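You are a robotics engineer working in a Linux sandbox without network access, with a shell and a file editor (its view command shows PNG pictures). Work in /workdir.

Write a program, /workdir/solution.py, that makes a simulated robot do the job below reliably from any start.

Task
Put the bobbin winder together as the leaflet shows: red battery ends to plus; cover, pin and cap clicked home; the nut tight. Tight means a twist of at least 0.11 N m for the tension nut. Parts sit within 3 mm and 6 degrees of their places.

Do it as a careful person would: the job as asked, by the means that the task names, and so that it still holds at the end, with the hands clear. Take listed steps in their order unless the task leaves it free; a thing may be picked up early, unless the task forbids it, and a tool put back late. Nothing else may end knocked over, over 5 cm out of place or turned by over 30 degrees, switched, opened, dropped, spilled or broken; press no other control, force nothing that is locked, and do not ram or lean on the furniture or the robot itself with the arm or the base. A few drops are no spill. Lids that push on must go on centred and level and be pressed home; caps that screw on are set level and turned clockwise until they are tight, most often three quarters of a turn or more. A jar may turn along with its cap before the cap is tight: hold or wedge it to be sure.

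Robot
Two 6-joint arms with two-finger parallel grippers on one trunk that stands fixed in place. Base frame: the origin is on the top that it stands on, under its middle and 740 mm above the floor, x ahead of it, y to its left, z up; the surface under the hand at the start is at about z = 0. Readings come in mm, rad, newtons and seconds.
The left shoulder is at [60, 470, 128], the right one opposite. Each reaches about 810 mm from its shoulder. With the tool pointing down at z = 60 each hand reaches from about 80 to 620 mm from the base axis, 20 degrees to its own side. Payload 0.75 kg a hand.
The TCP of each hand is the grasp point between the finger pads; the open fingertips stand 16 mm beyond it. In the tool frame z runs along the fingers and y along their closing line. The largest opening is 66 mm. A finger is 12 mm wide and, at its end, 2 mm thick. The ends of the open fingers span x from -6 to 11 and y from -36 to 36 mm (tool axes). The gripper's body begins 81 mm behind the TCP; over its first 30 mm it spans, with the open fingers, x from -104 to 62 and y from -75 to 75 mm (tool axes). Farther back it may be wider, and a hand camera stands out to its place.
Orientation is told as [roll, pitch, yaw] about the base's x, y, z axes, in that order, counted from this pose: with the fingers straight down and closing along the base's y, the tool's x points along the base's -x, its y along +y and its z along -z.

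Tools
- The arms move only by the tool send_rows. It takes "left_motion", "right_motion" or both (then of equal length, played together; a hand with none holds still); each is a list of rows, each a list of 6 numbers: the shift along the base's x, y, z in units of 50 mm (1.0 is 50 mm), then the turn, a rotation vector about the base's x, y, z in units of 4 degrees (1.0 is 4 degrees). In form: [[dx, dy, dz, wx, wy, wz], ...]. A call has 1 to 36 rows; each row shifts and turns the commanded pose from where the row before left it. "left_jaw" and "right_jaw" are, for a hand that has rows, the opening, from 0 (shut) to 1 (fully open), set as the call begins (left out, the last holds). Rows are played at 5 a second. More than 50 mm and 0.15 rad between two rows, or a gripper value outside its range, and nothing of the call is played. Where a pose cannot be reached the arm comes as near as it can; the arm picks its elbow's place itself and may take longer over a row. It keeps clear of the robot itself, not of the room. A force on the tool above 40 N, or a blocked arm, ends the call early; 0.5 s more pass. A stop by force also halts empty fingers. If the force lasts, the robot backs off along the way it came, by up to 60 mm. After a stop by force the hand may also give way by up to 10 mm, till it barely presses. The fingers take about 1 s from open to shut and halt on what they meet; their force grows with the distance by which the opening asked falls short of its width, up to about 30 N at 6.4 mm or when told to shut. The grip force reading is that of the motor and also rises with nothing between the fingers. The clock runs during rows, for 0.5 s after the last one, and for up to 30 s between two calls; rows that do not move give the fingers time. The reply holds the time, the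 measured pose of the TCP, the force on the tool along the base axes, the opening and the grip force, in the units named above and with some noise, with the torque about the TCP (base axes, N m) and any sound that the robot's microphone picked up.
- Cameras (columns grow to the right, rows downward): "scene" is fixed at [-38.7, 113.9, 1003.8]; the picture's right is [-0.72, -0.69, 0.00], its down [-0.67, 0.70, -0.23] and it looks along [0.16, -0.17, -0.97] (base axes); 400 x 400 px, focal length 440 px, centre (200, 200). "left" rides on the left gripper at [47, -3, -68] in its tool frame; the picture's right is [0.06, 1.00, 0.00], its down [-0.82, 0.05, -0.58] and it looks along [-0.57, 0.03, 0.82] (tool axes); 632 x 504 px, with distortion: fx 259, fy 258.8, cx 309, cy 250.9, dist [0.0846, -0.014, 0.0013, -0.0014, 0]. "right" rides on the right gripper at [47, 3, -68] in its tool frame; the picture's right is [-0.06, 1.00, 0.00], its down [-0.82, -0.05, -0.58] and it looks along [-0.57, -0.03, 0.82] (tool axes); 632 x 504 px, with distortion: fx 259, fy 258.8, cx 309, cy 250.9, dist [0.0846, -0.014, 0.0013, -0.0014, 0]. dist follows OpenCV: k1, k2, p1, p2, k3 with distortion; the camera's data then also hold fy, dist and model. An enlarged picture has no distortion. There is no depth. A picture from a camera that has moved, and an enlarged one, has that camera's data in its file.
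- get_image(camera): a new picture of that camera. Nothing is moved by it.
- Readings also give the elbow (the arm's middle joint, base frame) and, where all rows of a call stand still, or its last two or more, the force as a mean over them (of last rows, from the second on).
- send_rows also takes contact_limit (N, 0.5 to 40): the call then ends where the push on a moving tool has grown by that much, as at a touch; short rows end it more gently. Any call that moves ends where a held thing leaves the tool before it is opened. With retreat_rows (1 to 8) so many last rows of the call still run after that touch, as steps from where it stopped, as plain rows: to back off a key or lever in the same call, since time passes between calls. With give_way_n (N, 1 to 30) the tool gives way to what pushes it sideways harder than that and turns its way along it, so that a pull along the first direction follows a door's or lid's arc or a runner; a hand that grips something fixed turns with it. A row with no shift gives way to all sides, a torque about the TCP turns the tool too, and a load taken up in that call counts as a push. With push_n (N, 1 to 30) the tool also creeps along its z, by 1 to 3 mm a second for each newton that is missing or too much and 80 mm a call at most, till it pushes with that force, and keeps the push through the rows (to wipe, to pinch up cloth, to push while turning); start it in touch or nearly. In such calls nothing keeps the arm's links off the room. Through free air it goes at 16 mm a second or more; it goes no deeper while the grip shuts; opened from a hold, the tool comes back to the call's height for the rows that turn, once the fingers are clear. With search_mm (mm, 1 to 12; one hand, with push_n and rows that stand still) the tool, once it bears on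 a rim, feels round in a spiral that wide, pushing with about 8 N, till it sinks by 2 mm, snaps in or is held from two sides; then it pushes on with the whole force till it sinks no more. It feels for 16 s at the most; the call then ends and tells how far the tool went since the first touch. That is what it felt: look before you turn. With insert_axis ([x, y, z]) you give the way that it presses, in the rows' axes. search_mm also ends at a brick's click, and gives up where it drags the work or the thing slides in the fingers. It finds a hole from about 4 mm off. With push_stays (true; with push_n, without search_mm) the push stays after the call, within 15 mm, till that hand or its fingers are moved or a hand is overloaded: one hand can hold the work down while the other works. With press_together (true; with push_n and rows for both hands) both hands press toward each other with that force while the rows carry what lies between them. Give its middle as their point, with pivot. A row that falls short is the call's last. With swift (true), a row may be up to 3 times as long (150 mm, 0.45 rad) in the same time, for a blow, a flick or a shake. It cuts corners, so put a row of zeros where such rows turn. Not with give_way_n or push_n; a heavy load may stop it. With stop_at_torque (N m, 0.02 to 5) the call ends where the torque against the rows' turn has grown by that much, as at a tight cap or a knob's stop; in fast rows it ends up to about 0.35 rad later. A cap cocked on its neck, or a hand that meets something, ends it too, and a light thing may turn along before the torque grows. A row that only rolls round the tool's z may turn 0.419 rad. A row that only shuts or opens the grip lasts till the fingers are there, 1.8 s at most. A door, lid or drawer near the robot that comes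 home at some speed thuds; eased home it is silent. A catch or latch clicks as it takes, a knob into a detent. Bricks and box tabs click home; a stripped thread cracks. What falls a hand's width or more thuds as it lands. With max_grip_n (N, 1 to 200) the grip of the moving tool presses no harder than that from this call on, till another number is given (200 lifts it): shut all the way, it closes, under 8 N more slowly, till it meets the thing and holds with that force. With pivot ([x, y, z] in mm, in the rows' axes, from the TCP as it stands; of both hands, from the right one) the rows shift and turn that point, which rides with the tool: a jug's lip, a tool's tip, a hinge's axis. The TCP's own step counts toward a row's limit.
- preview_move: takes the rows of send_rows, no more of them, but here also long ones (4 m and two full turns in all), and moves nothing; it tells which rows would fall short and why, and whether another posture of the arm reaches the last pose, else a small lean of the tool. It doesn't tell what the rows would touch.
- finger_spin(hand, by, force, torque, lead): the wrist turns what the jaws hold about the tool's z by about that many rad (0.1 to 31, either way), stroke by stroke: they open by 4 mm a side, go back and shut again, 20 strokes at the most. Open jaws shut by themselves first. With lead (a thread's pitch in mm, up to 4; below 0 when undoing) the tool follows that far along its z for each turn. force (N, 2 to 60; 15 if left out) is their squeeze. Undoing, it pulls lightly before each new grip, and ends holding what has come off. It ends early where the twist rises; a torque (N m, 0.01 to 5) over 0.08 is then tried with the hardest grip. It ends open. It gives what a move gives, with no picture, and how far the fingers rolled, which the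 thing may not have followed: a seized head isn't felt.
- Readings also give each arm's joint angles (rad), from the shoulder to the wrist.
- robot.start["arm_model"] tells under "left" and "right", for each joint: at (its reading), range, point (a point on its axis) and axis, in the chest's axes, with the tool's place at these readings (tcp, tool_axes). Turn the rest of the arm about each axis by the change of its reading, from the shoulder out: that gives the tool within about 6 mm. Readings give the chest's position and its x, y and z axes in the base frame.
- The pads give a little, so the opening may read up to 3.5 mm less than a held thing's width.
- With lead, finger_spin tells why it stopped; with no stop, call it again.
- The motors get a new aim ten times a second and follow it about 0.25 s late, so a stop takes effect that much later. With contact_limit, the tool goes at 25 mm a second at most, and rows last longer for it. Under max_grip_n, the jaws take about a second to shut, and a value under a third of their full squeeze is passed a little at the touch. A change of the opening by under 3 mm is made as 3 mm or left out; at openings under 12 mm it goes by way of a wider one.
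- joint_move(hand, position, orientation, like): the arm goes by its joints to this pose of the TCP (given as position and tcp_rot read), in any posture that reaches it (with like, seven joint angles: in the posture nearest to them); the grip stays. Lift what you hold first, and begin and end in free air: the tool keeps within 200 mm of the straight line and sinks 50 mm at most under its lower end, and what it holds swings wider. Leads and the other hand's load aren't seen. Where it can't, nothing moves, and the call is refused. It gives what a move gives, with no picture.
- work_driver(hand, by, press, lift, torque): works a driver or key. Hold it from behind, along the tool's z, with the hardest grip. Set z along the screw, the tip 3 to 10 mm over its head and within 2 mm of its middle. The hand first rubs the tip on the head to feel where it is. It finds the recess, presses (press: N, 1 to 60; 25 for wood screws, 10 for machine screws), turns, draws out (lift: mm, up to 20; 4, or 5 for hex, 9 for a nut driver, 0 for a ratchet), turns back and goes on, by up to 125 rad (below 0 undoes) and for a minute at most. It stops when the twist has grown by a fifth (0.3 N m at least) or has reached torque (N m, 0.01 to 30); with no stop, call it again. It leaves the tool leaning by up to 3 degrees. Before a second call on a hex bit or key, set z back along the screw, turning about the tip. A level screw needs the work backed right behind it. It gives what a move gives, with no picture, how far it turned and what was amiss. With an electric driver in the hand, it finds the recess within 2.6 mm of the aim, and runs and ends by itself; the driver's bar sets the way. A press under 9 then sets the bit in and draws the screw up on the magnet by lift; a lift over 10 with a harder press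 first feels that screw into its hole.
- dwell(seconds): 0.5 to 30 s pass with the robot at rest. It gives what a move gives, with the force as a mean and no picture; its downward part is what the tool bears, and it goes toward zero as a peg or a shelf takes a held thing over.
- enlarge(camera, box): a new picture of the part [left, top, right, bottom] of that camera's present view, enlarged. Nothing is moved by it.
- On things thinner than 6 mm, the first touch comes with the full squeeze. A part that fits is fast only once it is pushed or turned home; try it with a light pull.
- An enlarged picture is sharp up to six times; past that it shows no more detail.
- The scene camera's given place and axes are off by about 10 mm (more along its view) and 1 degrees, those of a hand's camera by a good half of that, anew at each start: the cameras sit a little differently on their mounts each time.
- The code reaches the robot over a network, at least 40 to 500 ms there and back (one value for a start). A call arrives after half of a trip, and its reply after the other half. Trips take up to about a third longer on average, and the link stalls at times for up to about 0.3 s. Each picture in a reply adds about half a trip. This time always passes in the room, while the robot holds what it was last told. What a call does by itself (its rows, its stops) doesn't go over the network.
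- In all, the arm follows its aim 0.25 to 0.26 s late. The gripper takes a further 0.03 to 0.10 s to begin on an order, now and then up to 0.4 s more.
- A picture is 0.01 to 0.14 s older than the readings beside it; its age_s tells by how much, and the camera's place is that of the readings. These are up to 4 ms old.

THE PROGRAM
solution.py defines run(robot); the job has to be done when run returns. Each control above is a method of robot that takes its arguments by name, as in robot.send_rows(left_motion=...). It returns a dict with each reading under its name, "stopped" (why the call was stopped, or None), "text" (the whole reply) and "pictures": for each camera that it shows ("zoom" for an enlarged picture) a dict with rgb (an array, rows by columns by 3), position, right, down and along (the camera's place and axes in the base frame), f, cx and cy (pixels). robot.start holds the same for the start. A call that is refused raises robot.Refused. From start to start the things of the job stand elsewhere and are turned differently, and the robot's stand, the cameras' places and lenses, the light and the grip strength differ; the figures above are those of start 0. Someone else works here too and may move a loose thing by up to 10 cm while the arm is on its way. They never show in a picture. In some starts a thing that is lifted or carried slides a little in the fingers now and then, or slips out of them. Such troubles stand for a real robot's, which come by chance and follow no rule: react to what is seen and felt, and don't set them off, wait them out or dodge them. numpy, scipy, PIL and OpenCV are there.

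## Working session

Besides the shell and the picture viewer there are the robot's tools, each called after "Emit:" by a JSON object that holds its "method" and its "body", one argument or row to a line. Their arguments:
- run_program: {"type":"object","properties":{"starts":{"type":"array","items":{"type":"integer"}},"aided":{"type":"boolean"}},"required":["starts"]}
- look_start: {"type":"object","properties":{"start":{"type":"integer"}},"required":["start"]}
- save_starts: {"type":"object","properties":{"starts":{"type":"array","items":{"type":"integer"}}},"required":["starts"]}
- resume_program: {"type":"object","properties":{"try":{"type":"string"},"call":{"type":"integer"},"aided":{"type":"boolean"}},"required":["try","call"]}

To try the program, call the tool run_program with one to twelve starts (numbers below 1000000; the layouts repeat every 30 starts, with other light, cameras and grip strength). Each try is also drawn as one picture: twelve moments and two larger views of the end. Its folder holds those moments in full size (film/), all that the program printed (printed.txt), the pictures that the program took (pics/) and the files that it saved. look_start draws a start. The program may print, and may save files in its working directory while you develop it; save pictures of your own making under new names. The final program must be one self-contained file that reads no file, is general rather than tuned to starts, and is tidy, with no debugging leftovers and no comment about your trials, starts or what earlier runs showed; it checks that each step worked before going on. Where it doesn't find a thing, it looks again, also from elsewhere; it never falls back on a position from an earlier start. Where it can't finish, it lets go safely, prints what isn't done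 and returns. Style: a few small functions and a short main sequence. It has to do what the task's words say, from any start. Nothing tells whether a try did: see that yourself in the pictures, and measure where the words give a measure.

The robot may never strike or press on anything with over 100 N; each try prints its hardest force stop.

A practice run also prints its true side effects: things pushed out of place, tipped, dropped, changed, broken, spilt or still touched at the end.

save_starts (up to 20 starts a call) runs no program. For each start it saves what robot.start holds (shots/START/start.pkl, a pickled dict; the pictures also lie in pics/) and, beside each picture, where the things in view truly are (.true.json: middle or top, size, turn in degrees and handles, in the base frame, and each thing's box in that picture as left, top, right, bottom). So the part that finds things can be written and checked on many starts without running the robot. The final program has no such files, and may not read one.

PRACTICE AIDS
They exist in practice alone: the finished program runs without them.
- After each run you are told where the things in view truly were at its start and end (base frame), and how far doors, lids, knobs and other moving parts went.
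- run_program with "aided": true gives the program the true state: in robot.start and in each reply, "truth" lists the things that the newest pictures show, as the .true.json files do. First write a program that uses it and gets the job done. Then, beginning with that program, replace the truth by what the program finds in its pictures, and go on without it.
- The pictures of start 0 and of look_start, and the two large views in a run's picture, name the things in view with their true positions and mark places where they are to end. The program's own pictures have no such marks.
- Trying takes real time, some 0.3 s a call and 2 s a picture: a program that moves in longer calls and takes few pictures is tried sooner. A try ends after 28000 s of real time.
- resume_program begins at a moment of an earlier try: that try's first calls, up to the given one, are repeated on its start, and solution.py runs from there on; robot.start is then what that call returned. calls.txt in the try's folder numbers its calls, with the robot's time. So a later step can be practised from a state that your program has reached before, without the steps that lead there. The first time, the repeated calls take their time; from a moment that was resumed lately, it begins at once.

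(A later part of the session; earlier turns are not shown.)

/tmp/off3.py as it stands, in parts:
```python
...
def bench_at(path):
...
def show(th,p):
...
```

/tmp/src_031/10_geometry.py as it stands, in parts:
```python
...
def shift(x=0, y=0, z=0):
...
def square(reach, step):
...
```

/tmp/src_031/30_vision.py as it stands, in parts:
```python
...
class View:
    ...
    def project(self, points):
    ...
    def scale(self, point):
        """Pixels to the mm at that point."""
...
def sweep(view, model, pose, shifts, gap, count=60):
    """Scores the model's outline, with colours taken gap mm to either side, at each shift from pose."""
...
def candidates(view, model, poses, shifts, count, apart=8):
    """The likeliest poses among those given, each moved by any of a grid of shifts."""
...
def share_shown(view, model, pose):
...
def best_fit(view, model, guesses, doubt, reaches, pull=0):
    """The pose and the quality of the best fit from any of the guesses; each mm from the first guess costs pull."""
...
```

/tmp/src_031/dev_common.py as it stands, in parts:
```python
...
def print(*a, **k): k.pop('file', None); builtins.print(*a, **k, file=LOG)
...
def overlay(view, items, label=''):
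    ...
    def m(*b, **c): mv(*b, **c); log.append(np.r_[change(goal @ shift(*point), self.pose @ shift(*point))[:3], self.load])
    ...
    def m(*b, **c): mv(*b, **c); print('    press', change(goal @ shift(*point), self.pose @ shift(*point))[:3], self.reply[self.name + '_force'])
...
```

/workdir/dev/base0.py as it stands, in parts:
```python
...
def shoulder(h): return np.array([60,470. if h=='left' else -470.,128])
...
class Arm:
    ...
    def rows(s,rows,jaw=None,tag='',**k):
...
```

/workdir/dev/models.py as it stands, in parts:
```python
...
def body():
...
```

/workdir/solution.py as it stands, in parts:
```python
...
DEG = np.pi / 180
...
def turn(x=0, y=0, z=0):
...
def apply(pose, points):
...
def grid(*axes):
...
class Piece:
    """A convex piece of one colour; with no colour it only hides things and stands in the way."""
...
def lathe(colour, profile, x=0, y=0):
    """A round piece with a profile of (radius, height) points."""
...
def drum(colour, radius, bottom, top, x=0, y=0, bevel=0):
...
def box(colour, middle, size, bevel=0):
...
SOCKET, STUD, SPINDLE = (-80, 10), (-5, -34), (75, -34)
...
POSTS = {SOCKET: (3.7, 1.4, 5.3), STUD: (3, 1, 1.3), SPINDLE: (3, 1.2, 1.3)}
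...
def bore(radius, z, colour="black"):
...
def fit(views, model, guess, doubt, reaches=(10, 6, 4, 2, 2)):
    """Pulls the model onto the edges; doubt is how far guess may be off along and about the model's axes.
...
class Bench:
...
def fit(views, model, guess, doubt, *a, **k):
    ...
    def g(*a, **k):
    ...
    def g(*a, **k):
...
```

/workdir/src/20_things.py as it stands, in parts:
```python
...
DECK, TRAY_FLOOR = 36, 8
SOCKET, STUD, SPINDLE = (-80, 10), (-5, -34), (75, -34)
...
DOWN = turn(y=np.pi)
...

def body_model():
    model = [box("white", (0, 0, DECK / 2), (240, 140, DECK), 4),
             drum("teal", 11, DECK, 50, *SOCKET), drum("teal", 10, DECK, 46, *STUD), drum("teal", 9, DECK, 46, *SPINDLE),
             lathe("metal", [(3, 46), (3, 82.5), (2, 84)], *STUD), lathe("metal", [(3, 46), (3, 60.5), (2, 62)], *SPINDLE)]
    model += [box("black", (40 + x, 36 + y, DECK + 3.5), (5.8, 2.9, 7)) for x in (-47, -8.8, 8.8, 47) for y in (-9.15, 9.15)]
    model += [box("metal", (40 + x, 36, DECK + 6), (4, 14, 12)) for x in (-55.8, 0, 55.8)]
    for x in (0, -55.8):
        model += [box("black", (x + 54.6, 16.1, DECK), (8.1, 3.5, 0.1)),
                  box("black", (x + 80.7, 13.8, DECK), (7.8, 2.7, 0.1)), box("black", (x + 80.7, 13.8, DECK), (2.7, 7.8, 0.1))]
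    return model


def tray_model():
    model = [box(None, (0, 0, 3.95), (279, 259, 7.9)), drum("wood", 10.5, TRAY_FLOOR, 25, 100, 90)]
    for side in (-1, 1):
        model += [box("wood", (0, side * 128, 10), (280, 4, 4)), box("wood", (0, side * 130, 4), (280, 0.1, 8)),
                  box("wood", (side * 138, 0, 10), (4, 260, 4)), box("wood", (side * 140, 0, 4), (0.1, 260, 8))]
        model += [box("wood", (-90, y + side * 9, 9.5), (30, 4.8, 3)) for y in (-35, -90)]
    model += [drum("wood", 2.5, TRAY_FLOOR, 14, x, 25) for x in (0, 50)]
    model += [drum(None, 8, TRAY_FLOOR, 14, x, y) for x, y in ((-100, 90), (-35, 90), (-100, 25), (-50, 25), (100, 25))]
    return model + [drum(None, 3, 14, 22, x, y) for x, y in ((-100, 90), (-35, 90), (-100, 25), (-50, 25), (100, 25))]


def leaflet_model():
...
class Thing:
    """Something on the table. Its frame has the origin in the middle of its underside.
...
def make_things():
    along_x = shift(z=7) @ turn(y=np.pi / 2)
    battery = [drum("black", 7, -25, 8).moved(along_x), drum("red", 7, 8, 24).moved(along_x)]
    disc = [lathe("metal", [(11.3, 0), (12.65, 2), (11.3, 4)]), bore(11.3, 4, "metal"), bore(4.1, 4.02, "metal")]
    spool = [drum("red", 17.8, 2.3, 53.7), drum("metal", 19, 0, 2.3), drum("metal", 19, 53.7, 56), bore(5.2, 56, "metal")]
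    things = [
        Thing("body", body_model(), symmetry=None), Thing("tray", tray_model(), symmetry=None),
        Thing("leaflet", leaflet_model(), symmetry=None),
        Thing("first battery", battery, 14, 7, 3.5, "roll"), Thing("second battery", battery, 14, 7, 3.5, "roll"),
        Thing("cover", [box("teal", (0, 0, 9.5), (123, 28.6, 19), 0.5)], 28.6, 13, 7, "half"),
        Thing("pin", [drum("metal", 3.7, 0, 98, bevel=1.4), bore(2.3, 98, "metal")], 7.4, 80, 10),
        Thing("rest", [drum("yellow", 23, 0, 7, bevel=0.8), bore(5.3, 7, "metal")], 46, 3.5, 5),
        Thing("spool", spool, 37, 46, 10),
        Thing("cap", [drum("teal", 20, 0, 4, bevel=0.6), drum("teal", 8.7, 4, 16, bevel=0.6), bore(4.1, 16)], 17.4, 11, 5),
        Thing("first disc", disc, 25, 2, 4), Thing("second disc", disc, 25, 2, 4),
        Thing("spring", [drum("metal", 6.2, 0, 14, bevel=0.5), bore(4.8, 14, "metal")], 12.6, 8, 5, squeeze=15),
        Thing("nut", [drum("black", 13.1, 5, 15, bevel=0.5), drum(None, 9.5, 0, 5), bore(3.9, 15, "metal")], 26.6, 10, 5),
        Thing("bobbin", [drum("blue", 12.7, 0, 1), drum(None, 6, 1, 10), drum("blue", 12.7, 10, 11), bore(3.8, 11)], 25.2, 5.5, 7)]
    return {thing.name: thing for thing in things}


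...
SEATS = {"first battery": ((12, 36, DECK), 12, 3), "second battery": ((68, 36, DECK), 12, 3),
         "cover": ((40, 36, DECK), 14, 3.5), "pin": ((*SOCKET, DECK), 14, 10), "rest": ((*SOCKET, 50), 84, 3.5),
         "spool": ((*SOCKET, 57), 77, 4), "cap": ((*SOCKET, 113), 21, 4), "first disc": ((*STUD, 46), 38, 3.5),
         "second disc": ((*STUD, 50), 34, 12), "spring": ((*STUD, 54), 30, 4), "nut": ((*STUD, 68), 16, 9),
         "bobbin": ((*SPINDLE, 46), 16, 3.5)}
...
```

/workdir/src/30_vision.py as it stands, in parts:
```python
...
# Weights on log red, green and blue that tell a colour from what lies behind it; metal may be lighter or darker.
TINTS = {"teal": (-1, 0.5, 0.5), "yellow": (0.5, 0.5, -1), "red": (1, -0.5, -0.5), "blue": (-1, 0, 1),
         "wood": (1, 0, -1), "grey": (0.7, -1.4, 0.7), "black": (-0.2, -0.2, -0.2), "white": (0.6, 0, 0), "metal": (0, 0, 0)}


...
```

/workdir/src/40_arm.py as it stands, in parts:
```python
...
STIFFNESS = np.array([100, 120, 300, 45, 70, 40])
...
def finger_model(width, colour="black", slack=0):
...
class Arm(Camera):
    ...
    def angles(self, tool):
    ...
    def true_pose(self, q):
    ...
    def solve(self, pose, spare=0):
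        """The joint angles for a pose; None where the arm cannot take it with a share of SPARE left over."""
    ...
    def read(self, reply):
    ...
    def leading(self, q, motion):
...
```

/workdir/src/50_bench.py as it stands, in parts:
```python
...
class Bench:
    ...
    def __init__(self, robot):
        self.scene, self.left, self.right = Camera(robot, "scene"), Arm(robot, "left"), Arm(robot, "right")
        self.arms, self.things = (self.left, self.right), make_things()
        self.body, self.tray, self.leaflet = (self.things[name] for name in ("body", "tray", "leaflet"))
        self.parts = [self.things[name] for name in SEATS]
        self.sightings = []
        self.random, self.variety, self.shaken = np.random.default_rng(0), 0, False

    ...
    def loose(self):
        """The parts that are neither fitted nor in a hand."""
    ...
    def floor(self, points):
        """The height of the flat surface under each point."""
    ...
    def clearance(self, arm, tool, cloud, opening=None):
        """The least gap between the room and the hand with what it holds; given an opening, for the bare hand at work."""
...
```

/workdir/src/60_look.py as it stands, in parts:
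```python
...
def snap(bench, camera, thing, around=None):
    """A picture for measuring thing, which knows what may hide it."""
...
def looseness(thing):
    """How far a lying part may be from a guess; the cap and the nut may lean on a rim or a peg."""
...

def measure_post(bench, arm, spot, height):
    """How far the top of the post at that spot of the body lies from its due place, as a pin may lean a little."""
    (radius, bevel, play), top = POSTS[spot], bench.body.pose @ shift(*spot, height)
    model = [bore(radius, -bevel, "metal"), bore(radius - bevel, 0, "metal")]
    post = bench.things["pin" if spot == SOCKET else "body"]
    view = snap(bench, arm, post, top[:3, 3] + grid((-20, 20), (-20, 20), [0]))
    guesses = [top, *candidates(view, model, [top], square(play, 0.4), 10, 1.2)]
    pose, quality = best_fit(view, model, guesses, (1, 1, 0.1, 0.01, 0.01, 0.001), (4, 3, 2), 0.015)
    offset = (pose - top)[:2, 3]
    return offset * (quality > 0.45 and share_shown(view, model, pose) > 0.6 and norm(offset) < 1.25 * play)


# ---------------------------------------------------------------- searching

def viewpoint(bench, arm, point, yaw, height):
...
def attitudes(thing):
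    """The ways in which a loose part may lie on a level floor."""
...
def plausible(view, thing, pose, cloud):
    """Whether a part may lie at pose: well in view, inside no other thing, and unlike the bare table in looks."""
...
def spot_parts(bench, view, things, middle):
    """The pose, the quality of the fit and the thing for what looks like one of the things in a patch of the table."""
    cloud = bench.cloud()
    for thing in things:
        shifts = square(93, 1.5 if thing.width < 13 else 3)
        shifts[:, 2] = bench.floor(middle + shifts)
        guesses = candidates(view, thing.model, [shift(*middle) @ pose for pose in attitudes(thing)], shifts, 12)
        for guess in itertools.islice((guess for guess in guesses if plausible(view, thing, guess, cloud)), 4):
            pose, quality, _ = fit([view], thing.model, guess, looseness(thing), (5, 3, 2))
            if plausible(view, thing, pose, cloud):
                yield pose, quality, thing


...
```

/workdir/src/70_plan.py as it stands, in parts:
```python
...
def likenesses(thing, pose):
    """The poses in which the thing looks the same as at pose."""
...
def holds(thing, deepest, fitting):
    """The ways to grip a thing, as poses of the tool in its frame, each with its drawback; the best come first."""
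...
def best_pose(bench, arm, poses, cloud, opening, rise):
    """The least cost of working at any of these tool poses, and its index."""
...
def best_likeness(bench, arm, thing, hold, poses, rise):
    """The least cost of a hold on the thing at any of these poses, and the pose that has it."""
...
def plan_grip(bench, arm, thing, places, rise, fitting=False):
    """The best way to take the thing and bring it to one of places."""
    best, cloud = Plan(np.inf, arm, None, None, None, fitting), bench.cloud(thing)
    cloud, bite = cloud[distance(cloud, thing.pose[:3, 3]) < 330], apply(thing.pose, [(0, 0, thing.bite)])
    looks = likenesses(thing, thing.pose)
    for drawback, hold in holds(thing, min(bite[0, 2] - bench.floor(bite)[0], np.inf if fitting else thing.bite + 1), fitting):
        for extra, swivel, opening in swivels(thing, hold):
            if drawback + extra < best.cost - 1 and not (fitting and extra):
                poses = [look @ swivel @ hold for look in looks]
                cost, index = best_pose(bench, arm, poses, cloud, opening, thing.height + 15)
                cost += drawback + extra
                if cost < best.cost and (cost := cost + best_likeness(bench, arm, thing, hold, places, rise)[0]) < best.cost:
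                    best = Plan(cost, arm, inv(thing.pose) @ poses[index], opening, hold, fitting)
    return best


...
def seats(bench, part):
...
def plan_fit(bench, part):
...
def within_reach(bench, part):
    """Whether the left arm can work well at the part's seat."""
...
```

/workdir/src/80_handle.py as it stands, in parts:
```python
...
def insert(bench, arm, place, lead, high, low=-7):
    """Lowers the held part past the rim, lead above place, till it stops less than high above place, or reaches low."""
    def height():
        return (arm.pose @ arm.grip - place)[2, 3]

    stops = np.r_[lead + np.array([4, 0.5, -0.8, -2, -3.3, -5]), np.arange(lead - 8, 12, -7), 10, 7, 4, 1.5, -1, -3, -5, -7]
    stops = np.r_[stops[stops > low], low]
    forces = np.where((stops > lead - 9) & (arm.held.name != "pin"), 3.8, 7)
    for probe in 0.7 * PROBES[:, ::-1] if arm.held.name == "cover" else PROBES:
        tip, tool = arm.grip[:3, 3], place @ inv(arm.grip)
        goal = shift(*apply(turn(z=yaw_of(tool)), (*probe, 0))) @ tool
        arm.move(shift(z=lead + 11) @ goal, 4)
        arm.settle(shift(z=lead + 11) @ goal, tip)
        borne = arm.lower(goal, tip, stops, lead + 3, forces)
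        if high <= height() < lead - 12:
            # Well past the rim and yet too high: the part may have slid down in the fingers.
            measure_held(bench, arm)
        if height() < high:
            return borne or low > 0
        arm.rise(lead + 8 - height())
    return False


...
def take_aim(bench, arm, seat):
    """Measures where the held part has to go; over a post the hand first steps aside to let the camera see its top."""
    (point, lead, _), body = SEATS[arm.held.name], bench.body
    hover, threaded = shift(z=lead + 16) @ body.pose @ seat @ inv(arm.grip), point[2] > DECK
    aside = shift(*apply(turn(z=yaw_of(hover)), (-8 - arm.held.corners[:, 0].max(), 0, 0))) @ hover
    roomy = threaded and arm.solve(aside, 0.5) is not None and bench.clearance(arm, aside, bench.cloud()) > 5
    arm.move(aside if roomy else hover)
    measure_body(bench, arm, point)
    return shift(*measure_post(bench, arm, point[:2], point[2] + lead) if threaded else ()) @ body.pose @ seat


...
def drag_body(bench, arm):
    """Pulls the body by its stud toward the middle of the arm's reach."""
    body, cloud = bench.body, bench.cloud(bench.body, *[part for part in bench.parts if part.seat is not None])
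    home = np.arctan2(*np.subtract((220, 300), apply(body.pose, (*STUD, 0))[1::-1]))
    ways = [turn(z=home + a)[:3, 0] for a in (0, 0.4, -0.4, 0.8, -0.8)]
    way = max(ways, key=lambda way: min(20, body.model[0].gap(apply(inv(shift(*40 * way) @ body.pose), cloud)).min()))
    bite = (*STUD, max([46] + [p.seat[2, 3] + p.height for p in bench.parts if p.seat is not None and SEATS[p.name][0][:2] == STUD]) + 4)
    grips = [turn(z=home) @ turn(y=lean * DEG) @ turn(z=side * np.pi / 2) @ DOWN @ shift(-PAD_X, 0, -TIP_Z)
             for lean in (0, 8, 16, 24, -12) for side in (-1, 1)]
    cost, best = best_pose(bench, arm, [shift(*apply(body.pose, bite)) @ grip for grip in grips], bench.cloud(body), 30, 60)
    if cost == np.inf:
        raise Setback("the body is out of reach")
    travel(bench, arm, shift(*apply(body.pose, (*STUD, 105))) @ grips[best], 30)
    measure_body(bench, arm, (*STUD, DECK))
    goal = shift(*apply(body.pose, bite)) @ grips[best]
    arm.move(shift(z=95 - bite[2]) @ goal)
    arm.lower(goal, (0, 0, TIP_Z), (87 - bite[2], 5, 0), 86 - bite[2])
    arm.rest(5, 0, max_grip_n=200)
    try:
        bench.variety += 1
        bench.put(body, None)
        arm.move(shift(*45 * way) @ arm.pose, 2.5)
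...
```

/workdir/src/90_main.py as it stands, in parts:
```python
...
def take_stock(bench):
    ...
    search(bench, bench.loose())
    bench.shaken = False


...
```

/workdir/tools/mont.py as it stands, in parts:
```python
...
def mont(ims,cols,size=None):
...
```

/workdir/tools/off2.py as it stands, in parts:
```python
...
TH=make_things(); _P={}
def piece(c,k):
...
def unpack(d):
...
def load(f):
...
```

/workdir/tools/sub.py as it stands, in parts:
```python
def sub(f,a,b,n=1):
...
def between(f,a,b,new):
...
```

```bash
cd /workdir; cat > /tmp/p8.py <<'E'
exec(open('/workdir/tools/off3.py').read())
th=TH['nut']; ims=[]
for t in ('t009','t026','t270'):
    d=pickle.load(open(f'runs/032_start71/{t}.pkl','rb')); v=unpack(d['view']); mid=d['around'].mean(0)*(1,1,0)
    P=shift(252,-204,8); S=square(12,3)
    print(t,mid,v.scale(P[:3,3]),v.eye[:3,3]); 
    a=sweep(v,th.model,P,S,2.1).reshape(9,9); b=sweep(v,th.model,shift(*mid),S+P[:3,3]-mid,2.1).reshape(9,9)
    print(np.c_[(a*100).round(),np.full(9,-99),(b*100).round()].astype(int))
    c=v.project(P[:3,3]+(0,0,10)); h=int(30*v.scale(P[:3,3]))
    ims.append(cv2.resize(cv2.getRectSubPix(overlay(v,[(th.model,P,(255,0,255))]),(2*h,2*h),(float(c[0]),float(c[1]))),(330,330),interpolation=cv2.INTER_CUBIC))
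cv2.imwrite('/tmp/m.png',mont(ims,3))
E
python /tmp/p8.py
```

```text
t009 [ 200. -240.    0.] 1.1752298538659458 [ -85.28 -212.32  914.19]
[[  5   5   8  10   9   9   4   3   1 -99   5   5   8  10   8   8   4   3   1]
 [  6   8   9  11   9   9   6   6   3 -99   6   8   9  11   8   7   5   6   2]
 [  7   9  11   9   8   6   8   6   2 -99   7   9  11   9   6   6   8   7   2]
 [  7   8   6   8   9   6   6   5   3 -99   7   9   6   8   8   7   7   6   4]
 [  6   8   5   7   9   5   4   4   3 -99   5   8   5   8   8   5   4   6   4]
 [  5   6   2   0  -1   1   3   4   3 -99   5   5   2   0   0   1   3   4   3]
 [  4   3   2   0  -4   1   2   4   3 -99   3   3   2   0  -3   0   2   3   2]
 [  2   3   3   1   0   0   2   3  -1 -99   2   3   3   1   0   0   2   2   0]
 [ -1   3   4   4   3   2   2   1  -1 -99   0   3   4   4   3   2   2   1  -1]]
t026 [ 200. -240.    0.] 1.1803654250159215 [ 179.34 -193.48  246.81]
[[  2   3   6   6   6   5   5   3   2 -99   2   4   6   6   7   6   5   3   2]
 [  2   6   8   9   9   7   5   4   2 -99   3   5   7   9  10   8   7   4   2]
 [  4   6   8   7   8   5   7   6   2 -99   2   7   9   8   8   5   7   6   2]
 [  5   6   4   8   8   5   5   6   3 -99   5   7   5   8   8   4   4   5   3]
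 [  4   6   4   3   7   5   4   5   4 -99   4   5   2   5   4   5   4   4   3]
 [  4   4   2  -1  -1   2   3   4   2 -99   5   3   1  -2  -2   3   4   5   3]
 [  3   3   2   1   1   2   3   4   0 -99   3   2   1   3   2   2   3   3   0]
 [  3   3   3   2   2   1   3   3   0 -99   4   3   3   2   3   2   3   1   0]
 [  0   3   3   3   3   3   3   0   0 -99  -1   3   4   3   4   1   1   0   0]]
t270 [ 200. -240.    0.] 1.1538431452208615 [ 171.1  -187.49  247.22]
[[  2   3   5   7   7   7   4   3   2 -99   2   4   5   6   6   7   5   3   3]
 [  2   6   7   8  10   8   6   4   3 -99   2   6   9   9  11   9   8   6   3]
 [  4   6   9   8  10   4   6   6   2 -99   3   7   9   9   8   4   7   6   3]
 [  4   6   5   7   8   5   5   5   3 -99   5   6   4   7   6   4   4   5   4]
 [  4   5   4   3   9   5   3   5   3 -99   4   5   2   3   6   5   3   3   3]
 [  4   3   2  -2   0   2   4   4   2 -99   4   2   0  -3   1   4   4   5   2]
 [  4   4   1   1   1   2   3   4   1 -99   3   3   2   3   2   2   3   4   1]
 [  3   3   2   1   2   2   3   2  -1 -99   3   3   3   2   3   3   3   1   0]
 [  0   3   3   3   3   4   3   0   0 -99   0   4   4   3   3   1   1   0   0]]
```

View /tmp/m.png

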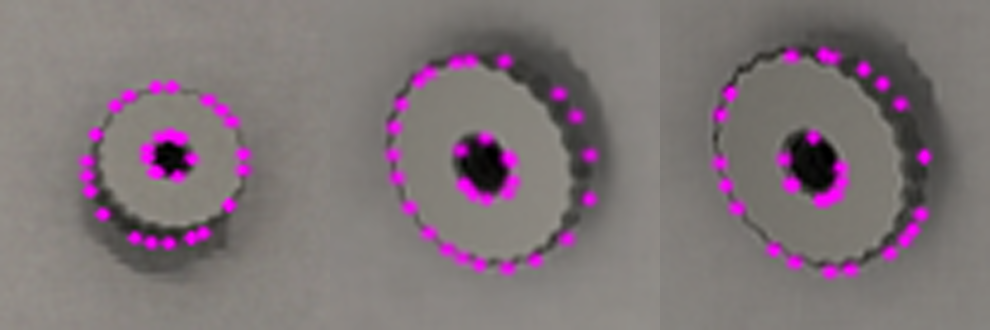

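```bash
cd /workdir; cat > /tmp/p9.py <<'E'
exec(open('/workdir/tools/off3.py').read())
b=bench_at('031_start86/s0438')
def spot2(bench, view, things, middle):
    cloud = bench.cloud()
    for thing in things:
        shifts = square(93, 1.5 if thing.width < 13 else 3)
        shifts[:, 2] = bench.floor(middle + shifts)
        guesses = candidates(view, thing.model, [shift(*middle) @ pose for pose in attitudes(thing)], shifts, 12)
        for guess in itertools.islice((guess for guess in guesses if plausible(view, thing, guess, cloud)), 4):
            pose, quality = best_fit(view, thing.model, [guess, *candidates(view, thing.model, [guess], square(10, 1), 1)], looseness(thing), (5, 3, 2))
            if plausible(view, thing, pose, cloud):
                yield pose, quality, thing
tot=np.zeros((2,3),int); t0=time.time()
for run in sorted(glob.glob('/workdir/runs/03[12]_start*')):
    ss=sorted(glob.glob(run+'/s0*.pkl'))
    if not ss: continue
    s=pickle.load(open(ss[0],'rb'))['things']
    for f in sorted(glob.glob(run+'/t*.pkl'))[:40]:
        d=pickle.load(open(f,'rb'))
        if d['around'] is None: continue
        mid=d['around'].mean(0)*(1,1,0); marks=dict(d['marks'])
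        lost=[n for n in SEATS if marks[n] is None and s[n][0] is not None and np.abs(s[n][0][:2,3]-mid[:2]).max()<92]
        if not lost: continue
        v=unpack(d['view'])
        for k,p in d['marks']: b.things[k].pose=p
        for n in lost:
            if share_shown(v,TH[n].model,s[n][0])<.7: continue
            r=[]
            for k,fn in enumerate((spot_parts,spot2)):
                fo=list(fn(b,v,[b.things[n]],mid)); good=[q for p,q,t in fo if norm((p-s[n][0])[:2,3])<5]; 
                bad=[q for p,q,t in fo if min(norm((p-s[m][0])[:2,3]) for m in s if s[m][0] is not None and m.split()[-1]==n.split()[-1])>=5]
                r.append((round(max(good,default=0),2),round(max(bad,default=0),2))); tot[k]+=(1,r[-1][0]>.45,r[-1][1]>.5)
            if abs(r[0][0]-r[1][0])>.08 or r[1][0]<.45 or r[1][1]-r[0][1]>.1: print(f[-20:],d['cam'],n,np.array(r).ravel())
print(tot,time.time()-t0)
E
python /tmp/p9.py
```

```text
31_start116/t010.pkl scene nut [0.   0.37 0.94 0.  ]
31_start116/t027.pkl right nut [0.   0.31 0.68 0.  ]
031_start61/t031.pkl scene rest [0 0 0 0]
031_start72/t009.pkl scene nut [0.   0.34 0.7  0.3 ]
031_start72/t026.pkl right nut [0.  0.2 0.  0.2]
031_start73/t015.pkl scene spring [0.64 0.   0.91 0.  ]
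031_start74/t009.pkl scene nut [0.   0.38 0.81 0.38]
031_start76/t024.pkl scene cap [0.   0.18 0.   0.2 ]
031_start80/t034.pkl scene spool [0.  0.9 0.  0.9]
031_start85/t014.pkl scene nut [0.35 0.26 0.91 0.29]
031_start85/t031.pkl right nut [0.   0.17 0.5  0.  ]
031_start86/t014.pkl scene spring [0.62 0.46 0.75 0.  ]
32_start106/t023.pkl scene cap [0.   0.22 0.   0.23]
032_start62/t016.pkl scene spring [0.   0.47 0.   0.59]
032_start63/t035.pkl scene spool [0.   0.86 0.   0.88]
032_start65/t034.pkl scene spool [0 0 0 0]
032_start66/t014.pkl scene cap [0.94 0.85 0.94 0.97]
032_start66/t014.pkl scene second disc [0.   0.42 0.   0.47]
032_start66/t015.pkl scene first disc [0.   0.37 0.   0.  ]
032_start66/t015.pkl scene second disc [0.   0.37 0.   0.  ]
032_start69/t028.pkl scene cover [0 0 0 0]
[[112  94  24]
 [112 100  20]] 100.49183297157288
```

```bash
cd /workdir; grep -l drag_body runs/03*/log.txt; grep -h "leant\|left the tool" runs/03*/log.txt | cut -c1-260
```

```text
runs/030_start57/log.txt
runs/031_start74/log.txt
runs/032_start63/log.txt
runs/032_start67/log.txt
runs/032_start75/log.txt
    ! r 796 459 ['the right upper arm leant on something, up to 47 N', 'hardest press of base, trunk or arm so far: 47 N', 'stopped in row 24 (right hand): the arm was blocked (upper arm on something outside); the commanded pose is now the measured one']
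    ! r 798 460 ['the right upper arm leant on something, up to 47 N', 'hardest press of base, trunk or arm so far: 47 N', 'stopped in row 7 (right hand): the arm was blocked (upper arm on something outside); the commanded pose is now the measured one']
    ! r 801 461 ['the right upper arm leant on something, up to 43 N', 'hardest press of base, trunk or arm so far: 47 N', 'stopped in row 7 (right hand): the arm was blocked (upper arm on something outside); the commanded pose is now the measured one']
    ! l 1324 893 ['stopped in row 4 (left hand): the held thing left the tool; the commanded pose is now the measured one']
    ! l 1329 894 ['stopped in row 18 (left hand): the held thing left the tool; the commanded pose is now the measured one']
    ! r 382 281 ['stopped in row 8 (right hand): the held thing left the tool; the commanded pose is now the measured one']
    ! r 350 205 ['stopped in row 7 (right hand): the held thing left the tool; the commanded pose is now the measured one']
```

```bash
cd /workdir; rm -rf /tmp/src_032; cp -r src /tmp/src_032; cat > /tmp/e1.py <<'E'
import sys; sys.path.insert(0,'tools'); from sub import *
between('60_look.py','def measure_post(','# ---------------------------------------------------------------- searching','''def measure_post(bench, arm, spot, height):
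    """Notes how far the top of the post at that spot of the body lies from its due place, as a pin may lean."""
    (radius, bevel, play), top = POSTS[spot], bench.body.pose @ shift(*spot, height)
    model = [bore(radius, -bevel, "metal"), bore(radius - bevel, 0, "metal")]
    post = bench.things["pin" if spot == SOCKET else "body"]
    view = snap(bench, arm, post, top[:3, 3] + grid((-20, 20), (-20, 20), [0]))
    guesses = [top @ shift(*bench.leans.get(spot, ())), *candidates(view, model, [top], square(play, 0.4), 10, 1.2)]
    pose, quality = best_fit(view, model, guesses, (1, 1, 0.1, 0.01, 0.01, 0.001), (4, 3, 2), 0.02)
    lean = (inv(top) @ pose)[:2, 3]
    if quality > 0.45 and share_shown(view, model, pose) > 0.6 and norm(lean) < 1.25 * play:
        bench.leans[spot] = lean


''')
sub('80_handle.py','''    return shift(*measure_post(bench, arm, point[:2], point[2] + lead) if threaded else ()) @ body.pose @ seat
''','''    if threaded:
        measure_post(bench, arm, point[:2], point[2] + lead)
    return body.pose @ shift(*bench.leans.get(point[:2], ())) @ seat
''')
sub('50_bench.py','        self.sightings = []\n','        self.sightings, self.leans = [], {}\n')
sub('90_main.py','    bench.shaken = False\n','    bench.shaken, bench.leans = False, {}\n')
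sub('80_handle.py','            return borne or low > 0\n','            return borne or low > 0 or height() > low + 2.3\n')
sub('60_look.py','''            pose, quality, _ = fit([view], thing.model, guess, looseness(thing), (5, 3, 2))
''','''            closer = candidates(view, thing.model, [guess], square(10, 1), 1)
            pose, quality = best_fit(view, thing.model, [guess, *closer], looseness(thing), (5, 3, 2))
''')
E
python /tmp/e1.py; cat tools/sub.py; tools/build.sh; awk 'length>120' solution.py | wc -l; awk 'length>125' solution.py | wc -l; sed -n '/^def measure_post/,/searching/p' src/60_look.py | tail -8
```

```text
def sub(f,a,b,n=1):
    f='/workdir/src/'+f; s=open(f).read(); assert a in s,(f,a); open(f,'w').write(s.replace(a,b) if n==0 else s.replace(a,b,n))
def between(f,a,b,new):
    f='/workdir/src/'+f; s=open(f).read(); i=s.index(a); j=s.index(b,i+1) if b else len(s); open(f,'w').write(s[:i]+new+s[j:])
1657 solution.py
33
8
    guesses = [top @ shift(*bench.leans.get(spot, ())), *candidates(view, model, [top], square(play, 0.4), 10, 1.2)]
    pose, quality = best_fit(view, model, guesses, (1, 1, 0.1, 0.01, 0.01, 0.001), (4, 3, 2), 0.02)
    lean = (inv(top) @ pose)[:2, 3]
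    if quality > 0.45 and share_shown(view, model, pose) > 0.6 and norm(lean) < 1.25 * play:
        bench.leans[spot] = lean


# ---------------------------------------------------------------- searching
```

```bash
cd /workdir; for f in src/[0-9]*.py; do awk -v f=$(basename $f) 'length>120{print f":"NR":"$0}' $f; done
```

```text
20_things.py:18:             drum("teal", 11, DECK, 50, *SOCKET), drum("teal", 10, DECK, 46, *STUD), drum("teal", 9, DECK, 46, *SPINDLE),
20_things.py:19:             lathe("metal", [(3, 46), (3, 82.5), (2, 84)], *STUD), lathe("metal", [(3, 46), (3, 60.5), (2, 62)], *SPINDLE)]
20_things.py:20:    model += [box("black", (40 + x, 36 + y, DECK + 3.5), (5.8, 2.9, 7)) for x in (-47, -8.8, 8.8, 47) for y in (-9.15, 9.15)]
20_things.py:24:                  box("black", (x + 80.7, 13.8, DECK), (7.8, 2.7, 0.1)), box("black", (x + 80.7, 13.8, DECK), (2.7, 7.8, 0.1))]
20_things.py:41:    return [Piece("white", sheet), Piece(None, [(x, y, z) for x in (-190, 190) for y, z in ((-85, 0), (94, 0), (45, 235))])]
20_things.py:71:    spool = [drum("red", 17.8, 2.3, 53.7), drum("metal", 19, 0, 2.3), drum("metal", 19, 53.7, 56), bore(5.2, 56, "metal")]
20_things.py:80:        Thing("cap", [drum("teal", 20, 0, 4, bevel=0.6), drum("teal", 8.7, 4, 16, bevel=0.6), bore(4.1, 16)], 17.4, 11, 5),
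20_things.py:83:        Thing("nut", [drum("black", 13.1, 5, 15, bevel=0.5), drum(None, 9.5, 0, 5), bore(3.9, 15, "metal")], 26.6, 10, 5),
20_things.py:84:        Thing("bobbin", [drum("blue", 12.7, 0, 1), drum(None, 6, 1, 10), drum("blue", 12.7, 10, 11), bore(3.8, 11)], 25.2, 5.5, 7)]
30_vision.py:7:         "wood": (1, 0, -1), "grey": (0.7, -1.4, 0.7), "black": (-0.2, -0.2, -0.2), "white": (0.6, 0, 0), "metal": (0, 0, 0)}
30_vision.py:74:    beside, colours = rows[:, :3] + 0.3 * rows[:, 3:6], np.array([piece.colour for piece in model])[rows[:, 9].astype(int)]
40_arm.py:22:    neck = [(-10.3 - slack, 2 - slack, -10), (12 + slack, 2 - slack, -10), (-8, 15.1 + slack, -10), (11.7 + slack, 15.1 + slack, -10)]
40_arm.py:30:    return finger_model(width, None, 0.5) + [box(None, (-21, 0, -115), (166, 150, 68)), box(None, (0, 0, -195), (90, 90, 92))]
40_arm.py:149:        """Brings a point of the tool to where it is at goal, sliding joints that are far off and creeping the others."""
40_arm.py:189:            aim = self.leading(q, self.angles(shift(z=-12) @ level) - self.angles(level)) + push * np.array(sink) / STIFFNESS
50_bench.py:56:        """The least gap between the room and the hand with what it holds; given an opening, for the bare hand at work."""
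50_bench.py:80:    rooms = [(tool[:3, 3], min(bench.clearance(arm, tool, cloud), 20) - 4) for tool in map(arm.true_pose, (start, goal))]
50_bench.py:84:        return bench.clearance(arm, tool, cloud) > min(18, *[room + 0.15 * norm(tool[:3, 3] - end) for end, room in rooms])
50_bench.py:98:        over = arm.solve(shift(*arm.shoulder[:2], height) @ turn(z=-arm.side * heading) @ shift(reach) @ turn(z=yaw) @ DOWN)
60_look.py:130:    leaning = [turn(z=a * DEG) @ shift(z=7) @ turn(y=20 * DEG) for a in range(0, 360, 60)] if thing.name == "cap" else []
60_look.py:227:    """Fits the arms' joint errors, and the places of body and tray, to all sightings of these two; returns the misfit."""
60_look.py:254:        bench.sightings.append((arm, view.joints, mark, arm.mount @ inv(view.eye) @ pose, inv(np.linalg.cholesky(spread))))
70_plan.py:19:    pitches = (0, 10, -10, 20, -20, 30, -30, 40, -40, 48, -48, 55, -55, 62, -62)[:1 if screwed else 11 if fitting else None]
70_plan.py:95:    for drawback, hold in holds(thing, min(bite[0, 2] - bench.floor(bite)[0], np.inf if fitting else thing.bite + 1), fitting):
70_plan.py:101:                if cost < best.cost and (cost := cost + best_likeness(bench, arm, thing, hold, places, rise)[0]) < best.cost:
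70_plan.py:151:    plans = ((cost, plan_grip(bench, arm, thing, places, 30)) for cost, places in relay_places(bench, thing) for arm in arms)
70_plan.py:157:    poses = {part: part.pose for part in bench.loose() if part.pose is not None and part.name not in (thing.name, "pin")}
70_plan.py:179:    return any(drawback + best_likeness(bench, bench.left, part, hold, seats(bench, part), SEATS[part.name][1] + 15)[0] < 9
80_handle.py:80:    stops = np.r_[lead + np.array([4, 0.5, -0.8, -2, -3.3, -5]), np.arange(lead - 8, 12, -7), 10, 7, 4, 1.5, -1, -3, -5, -7]
80_handle.py:132:        plan = min((plan_grip(bench, arm, thing, likenesses(thing, spool.pose), 72) for arm in bench.arms), key=lambda p: p.cost)
80_handle.py:176:    goals = [shift(*apply(place, (share * along, 0, part.height)) - apply(arm.pose, tips)) @ arm.pose for share in (0, 0.5, 1)]
80_handle.py:277:    bite = (*STUD, max([46] + [p.seat[2, 3] + p.height for p in bench.parts if p.seat is not None and SEATS[p.name][0][:2] == STUD]) + 4)
80_handle.py:280:    cost, best = best_pose(bench, arm, [shift(*apply(body.pose, bite)) @ grip for grip in grips], bench.cloud(body), 30, 60)
```

```bash
cd /workdir; cat > /tmp/e2.py <<'E'
import sys; sys.path.insert(0,'tools'); from sub import *
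between('20_things.py','def body_model():','def tray_model():','''def body_model():
    model = [box("white", (0, 0, DECK / 2), (240, 140, DECK), 4), drum("teal", 11, DECK, 50, *SOCKET),
             drum("teal", 10, DECK, 46, *STUD), drum("teal", 9, DECK, 46, *SPINDLE),
             lathe("metal", [(3, 46), (3, 82.5), (2, 84)], *STUD),
             lathe("metal", [(3, 46), (3, 60.5), (2, 62)], *SPINDLE)]
    model += [box("black", (40 + x, 36 + y, DECK + 3.5), (5.8, 2.9, 7))
              for x in (-47, -8.8, 8.8, 47) for y in (-9.15, 9.15)]
    model += [box("metal", (40 + x, 36, DECK + 6), (4, 14, 12)) for x in (-55.8, 0, 55.8)]
    for x in (0, -55.8):
        model += [box("black", (x + 54.6, 16.1, DECK), (8.1, 3.5, 0.1))]
        model += [box("black", (x + 80.7, 13.8, DECK), size) for size in ((7.8, 2.7, 0.1), (2.7, 7.8, 0.1))]
    return model


''')
sub('20_things.py','''    model += [drum(None, 8, TRAY_FLOOR, 14, x, y) for x, y in ((-100, 90), (-35, 90), (-100, 25), (-50, 25), (100, 25))]
    return model + [drum(None, 3, 14, 22, x, y) for x, y in ((-100, 90), (-35, 90), (-100, 25), (-50, 25), (100, 25))]
''','''    stands = (-100, 90), (-35, 90), (-100, 25), (-50, 25), (100, 25)
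    return model + [drum(None, *size, *stand) for size in ((8, TRAY_FLOOR, 14), (3, 14, 22)) for stand in stands]
''')
sub('20_things.py','''    return [Piece("white", sheet), Piece(None, [(x, y, z) for x in (-190, 190) for y, z in ((-85, 0), (94, 0), (45, 235))])]
''','''    easel = [(x, y, z) for x in (-190, 190) for y, z in ((-85, 0), (94, 0), (45, 235))]
    return [Piece("white", sheet), Piece(None, easel)]
''')
between('20_things.py','    spool = [drum("red"','    return {thing.name','''    spool = [drum("red", 17.8, 2.3, 53.7), drum("metal", 19, 0, 2.3), drum("metal", 19, 53.7, 56),
             bore(5.2, 56, "metal")]
    cap = [drum("teal", 20, 0, 4, bevel=0.6), drum("teal", 8.7, 4, 16, bevel=0.6), bore(4.1, 16)]
    nut = [drum("black", 13.1, 5, 15, bevel=0.5), drum(None, 9.5, 0, 5), bore(3.9, 15, "metal")]
    bobbin = [drum("blue", 12.7, 0, 1), drum(None, 6, 1, 10), drum("blue", 12.7, 10, 11), bore(3.8, 11)]
    things = [
        Thing("body", body_model(), symmetry=None), Thing("tray", tray_model(), symmetry=None),
        Thing("leaflet", leaflet_model(), symmetry=None),
        Thing("first battery", battery, 14, 7, 3.5, "roll"), Thing("second battery", battery, 14, 7, 3.5, "roll"),
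        Thing("cover", [box("teal", (0, 0, 9.5), (123, 28.6, 19), 0.5)], 28.6, 13, 7, "half"),
        Thing("pin", [drum("metal", 3.7, 0, 98, bevel=1.4), bore(2.3, 98, "metal")], 7.4, 80, 10),
        Thing("rest", [drum("yellow", 23, 0, 7, bevel=0.8), bore(5.3, 7, "metal")], 46, 3.5, 5),
        Thing("spool", spool, 37, 46, 10), Thing("cap", cap, 17.4, 11, 5),
        Thing("first disc", disc, 25, 2, 4), Thing("second disc", disc, 25, 2, 4),
        Thing("spring", [drum("metal", 6.2, 0, 14, bevel=0.5), bore(4.8, 14, "metal")], 12.6, 8, 5, squeeze=15),
        Thing("nut", nut, 26.6, 10, 5), Thing("bobbin", bobbin, 25.2, 5.5, 7)]
''')
sub('30_vision.py','''"blue": (-1, 0, 1),
         "wood": (1, 0, -1), "grey": (0.7, -1.4, 0.7), "black": (-0.2, -0.2, -0.2), "white": (0.6, 0, 0), "metal": (0, 0, 0)}''','''"blue": (-1, 0, 1),
         "wood": (1, 0, -1), "grey": (0.7, -1.4, 0.7), "black": (-0.2, -0.2, -0.2), "white": (0.6, 0, 0),
         "metal": (0, 0, 0)}''')
sub('30_vision.py','''    beside, colours = rows[:, :3] + 0.3 * rows[:, 3:6], np.array([piece.colour for piece in model])[rows[:, 9].astype(int)]
''','''    beside = rows[:, :3] + 0.3 * rows[:, 3:6]
    colours = np.array([piece.colour for piece in model])[rows[:, 9].astype(int)]
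''')
sub('40_arm.py','''(12 + slack, 2 - slack, -10), (-8, 15.1''','''(12 + slack, 2 - slack, -10),
            (-8, 15.1''')
sub('40_arm.py','''    return finger_model(width, None, 0.5) + [box(None, (-21, 0, -115), (166, 150, 68)), box(None, (0, 0, -195), (90, 90, 92))]
''','''    casing = [box(None, (-21, 0, -115), (166, 150, 68)), box(None, (0, 0, -195), (90, 90, 92))]
    return finger_model(width, None, 0.5) + casing
''')
sub('40_arm.py','"""Brings a point of the tool to where it is at goal, sliding joints that are far off and creeping the others."""','"""Brings a point of the tool to where it is at goal; joints that are far off slide, the others creep."""')
sub('40_arm.py','''            aim = self.leading(q, self.angles(shift(z=-12) @ level) - self.angles(level)) + push * np.array(sink) / STIFFNESS
''','''            motion = self.angles(shift(z=-12) @ level) - self.angles(level)
            aim = self.leading(q, motion) + push * np.array(sink) / STIFFNESS
''')
sub('50_bench.py','"""The least gap between the room and the hand with what it holds; given an opening, for the bare hand at work."""','"""The least gap between the room and the hand with its load; given an opening, for the bare hand at work."""')
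sub('50_bench.py','''    rooms = [(tool[:3, 3], min(bench.clearance(arm, tool, cloud), 20) - 4) for tool in map(arm.true_pose, (start, goal))]
''','''    ends = arm.true_pose(start), arm.true_pose(goal)
    rooms = [(tool[:3, 3], min(bench.clearance(arm, tool, cloud), 20) - 4) for tool in ends]
''')
sub('50_bench.py','''        return bench.clearance(arm, tool, cloud) > min(18, *[room + 0.15 * norm(tool[:3, 3] - end) for end, room in rooms])
''','''        needed = min(18, *[room + 0.15 * norm(tool[:3, 3] - end) for end, room in rooms])
        return bench.clearance(arm, tool, cloud) > needed
''')
sub('50_bench.py','''        over = arm.solve(shift(*arm.shoulder[:2], height) @ turn(z=-arm.side * heading) @ shift(reach) @ turn(z=yaw) @ DOWN)
''','''        above = shift(*arm.shoulder[:2], height) @ turn(z=-arm.side * heading) @ shift(reach)
        over = arm.solve(above @ turn(z=yaw) @ DOWN)
''')
sub('60_look.py','''    leaning = [turn(z=a * DEG) @ shift(z=7) @ turn(y=20 * DEG) for a in range(0, 360, 60)] if thing.name == "cap" else []
    return [np.eye(4), *leaning]
''','''    leaning = [turn(z=a * DEG) @ shift(z=7) @ turn(y=20 * DEG) for a in range(0, 360, 60)]
    return [np.eye(4), *(leaning if thing.name == "cap" else ())]
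''')
sub('60_look.py','''"""Fits the arms' joint errors, and the places of body and tray, to all sightings of these two; returns the misfit."""''','''"""Fits the arms' joint errors and the places of body and tray to all sightings; returns the misfit."""''')
sub('60_look.py','''        bench.sightings.append((arm, view.joints, mark, arm.mount @ inv(view.eye) @ pose, inv(np.linalg.cholesky(spread))))
''','''        seen = arm.mount @ inv(view.eye) @ pose
        bench.sightings.append((arm, view.joints, mark, seen, inv(np.linalg.cholesky(spread))))
''')
sub('70_plan.py','''    pitches = (0, 10, -10, 20, -20, 30, -30, 40, -40, 48, -48, 55, -55, 62, -62)[:1 if screwed else 11 if fitting else None]
''','''    steepest = 0 if screwed else 48 if fitting else 62
    pitches = [0] + [side * pitch for pitch in (10, 20, 30, 40, 48, 55, 62) if pitch <= steepest for side in (1, -1)]
''')
sub('70_plan.py','''    looks = likenesses(thing, thing.pose)
    for drawback, hold in holds(thing, min(bite[0, 2] - bench.floor(bite)[0], np.inf if fitting else thing.bite + 1), fitting):
''','''    looks = likenesses(thing, thing.pose)
    deepest = min(bite[0, 2] - bench.floor(bite)[0], np.inf if fitting else thing.bite + 1)
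    for drawback, hold in holds(thing, deepest, fitting):
''')
sub('70_plan.py','''                if cost < best.cost and (cost := cost + best_likeness(bench, arm, thing, hold, places, rise)[0]) < best.cost:
''','''                if cost < best.cost:
                    cost += best_likeness(bench, arm, thing, hold, places, rise)[0]
                if cost < best.cost:
''')
sub('70_plan.py','''    plans = ((cost, plan_grip(bench, arm, thing, places, 30)) for cost, places in relay_places(bench, thing) for arm in arms)
''','''    plans = ((cost, plan_grip(bench, arm, thing, places, 30))
             for cost, places in relay_places(bench, thing) for arm in arms)
''')
sub('70_plan.py','''    poses = {part: part.pose for part in bench.loose() if part.pose is not None and part.name not in (thing.name, "pin")}
''','''    poses = {part: part.pose for part in bench.loose()
             if part.pose is not None and part.name not in (thing.name, "pin")}
''')
sub('70_plan.py','''    return any(drawback + best_likeness(bench, bench.left, part, hold, seats(bench, part), SEATS[part.name][1] + 15)[0] < 9
''','''    places, rise = seats(bench, part), SEATS[part.name][1] + 15
    return any(drawback + best_likeness(bench, bench.left, part, hold, places, rise)[0] < 9
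''')
sub('80_handle.py','''    stops = np.r_[lead + np.array([4, 0.5, -0.8, -2, -3.3, -5]), np.arange(lead - 8, 12, -7), 10, 7, 4, 1.5, -1, -3, -5, -7]
''','''    at_rim, at_seat = lead + np.array([4, 0.5, -0.8, -2, -3.3, -5]), [10, 7, 4, 1.5, -1, -3, -5, -7]
    stops = np.r_[at_rim, np.arange(lead - 8, 12, -7), at_seat]
''')
sub('80_handle.py','''        plan = min((plan_grip(bench, arm, thing, likenesses(thing, spool.pose), 72) for arm in bench.arms), key=lambda p: p.cost)
''','''        plans = [plan_grip(bench, arm, thing, likenesses(thing, spool.pose), 72) for arm in bench.arms]
        plan = min(plans, key=lambda plan: plan.cost)
''')
sub('80_handle.py','''    goals = [shift(*apply(place, (share * along, 0, part.height)) - apply(arm.pose, tips)) @ arm.pose for share in (0, 0.5, 1)]
''','''    spots = apply(place, [(share * along, 0, part.height) for share in (0, 0.5, 1)])
    goals = [shift(*spot - apply(arm.pose, tips)) @ arm.pose for spot in spots]
''')
sub('80_handle.py','''    body, cloud = bench.body, bench.cloud(bench.body, *[part for part in bench.parts if part.seat is not None])
''','''    body, fitted = bench.body, [part for part in bench.parts if part.seat is not None]
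    cloud = bench.cloud(body, *fitted)
''')
sub('80_handle.py','''    bite = (*STUD, max([46] + [p.seat[2, 3] + p.height for p in bench.parts if p.seat is not None and SEATS[p.name][0][:2] == STUD]) + 4)
''','''    stack = [part.seat[2, 3] + part.height for part in fitted if SEATS[part.name][0][:2] == STUD]
    bite = (*STUD, max(stack, default=46) + 4)
''')
sub('80_handle.py','''    cost, best = best_pose(bench, arm, [shift(*apply(body.pose, bite)) @ grip for grip in grips], bench.cloud(body), 30, 60)
''','''    poses = [shift(*apply(body.pose, bite)) @ grip for grip in grips]
    cost, best = best_pose(bench, arm, poses, bench.cloud(body), 30, 60)
''')
E
python /tmp/e2.py; tools/build.sh; awk 'length>120' solution.py; python -m pyflakes solution.py 2>&1 | head; python - <<'E'
exec(open('/workdir/tools/off3.py').read())
new=TH; g={}
exec(''.join(open(f).read() for f in sorted(glob.glob('/tmp/src_032/[0-9]*.py'))),g)
old=g['make_things']()
print(all(np.array_equal(old[n].corners,new[n].corners) and [p.colour for p in old[n].model]==[p.colour for p in new[n].model] for n in old))
print(all(len(a:=holds(new[n],5,f))==len(b:=g['holds'](old[n],5,f)) and all(np.allclose(x[1],y[1]) for x,y in zip(a,b)) for n in SEATS for f in (0,1)))
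b=bench_at('032_start69/s0204'); print(show(b.things['rest'],plan_fit(b,b.things['rest'])), within_reach(b,b.things['nut']))
E
tools/build.sh full
```

```text
1684 solution.py
python3.13: No module named pyflakes
True
True
('left', np.float64(5.9), array([ 281., -100.,   30.]), array([ 0.13, -0.12, -0.98]), 55, array([-1.23,  0.95,  0.71,  0.07,  1.29,  2.69])) True
1838 solution.py
```

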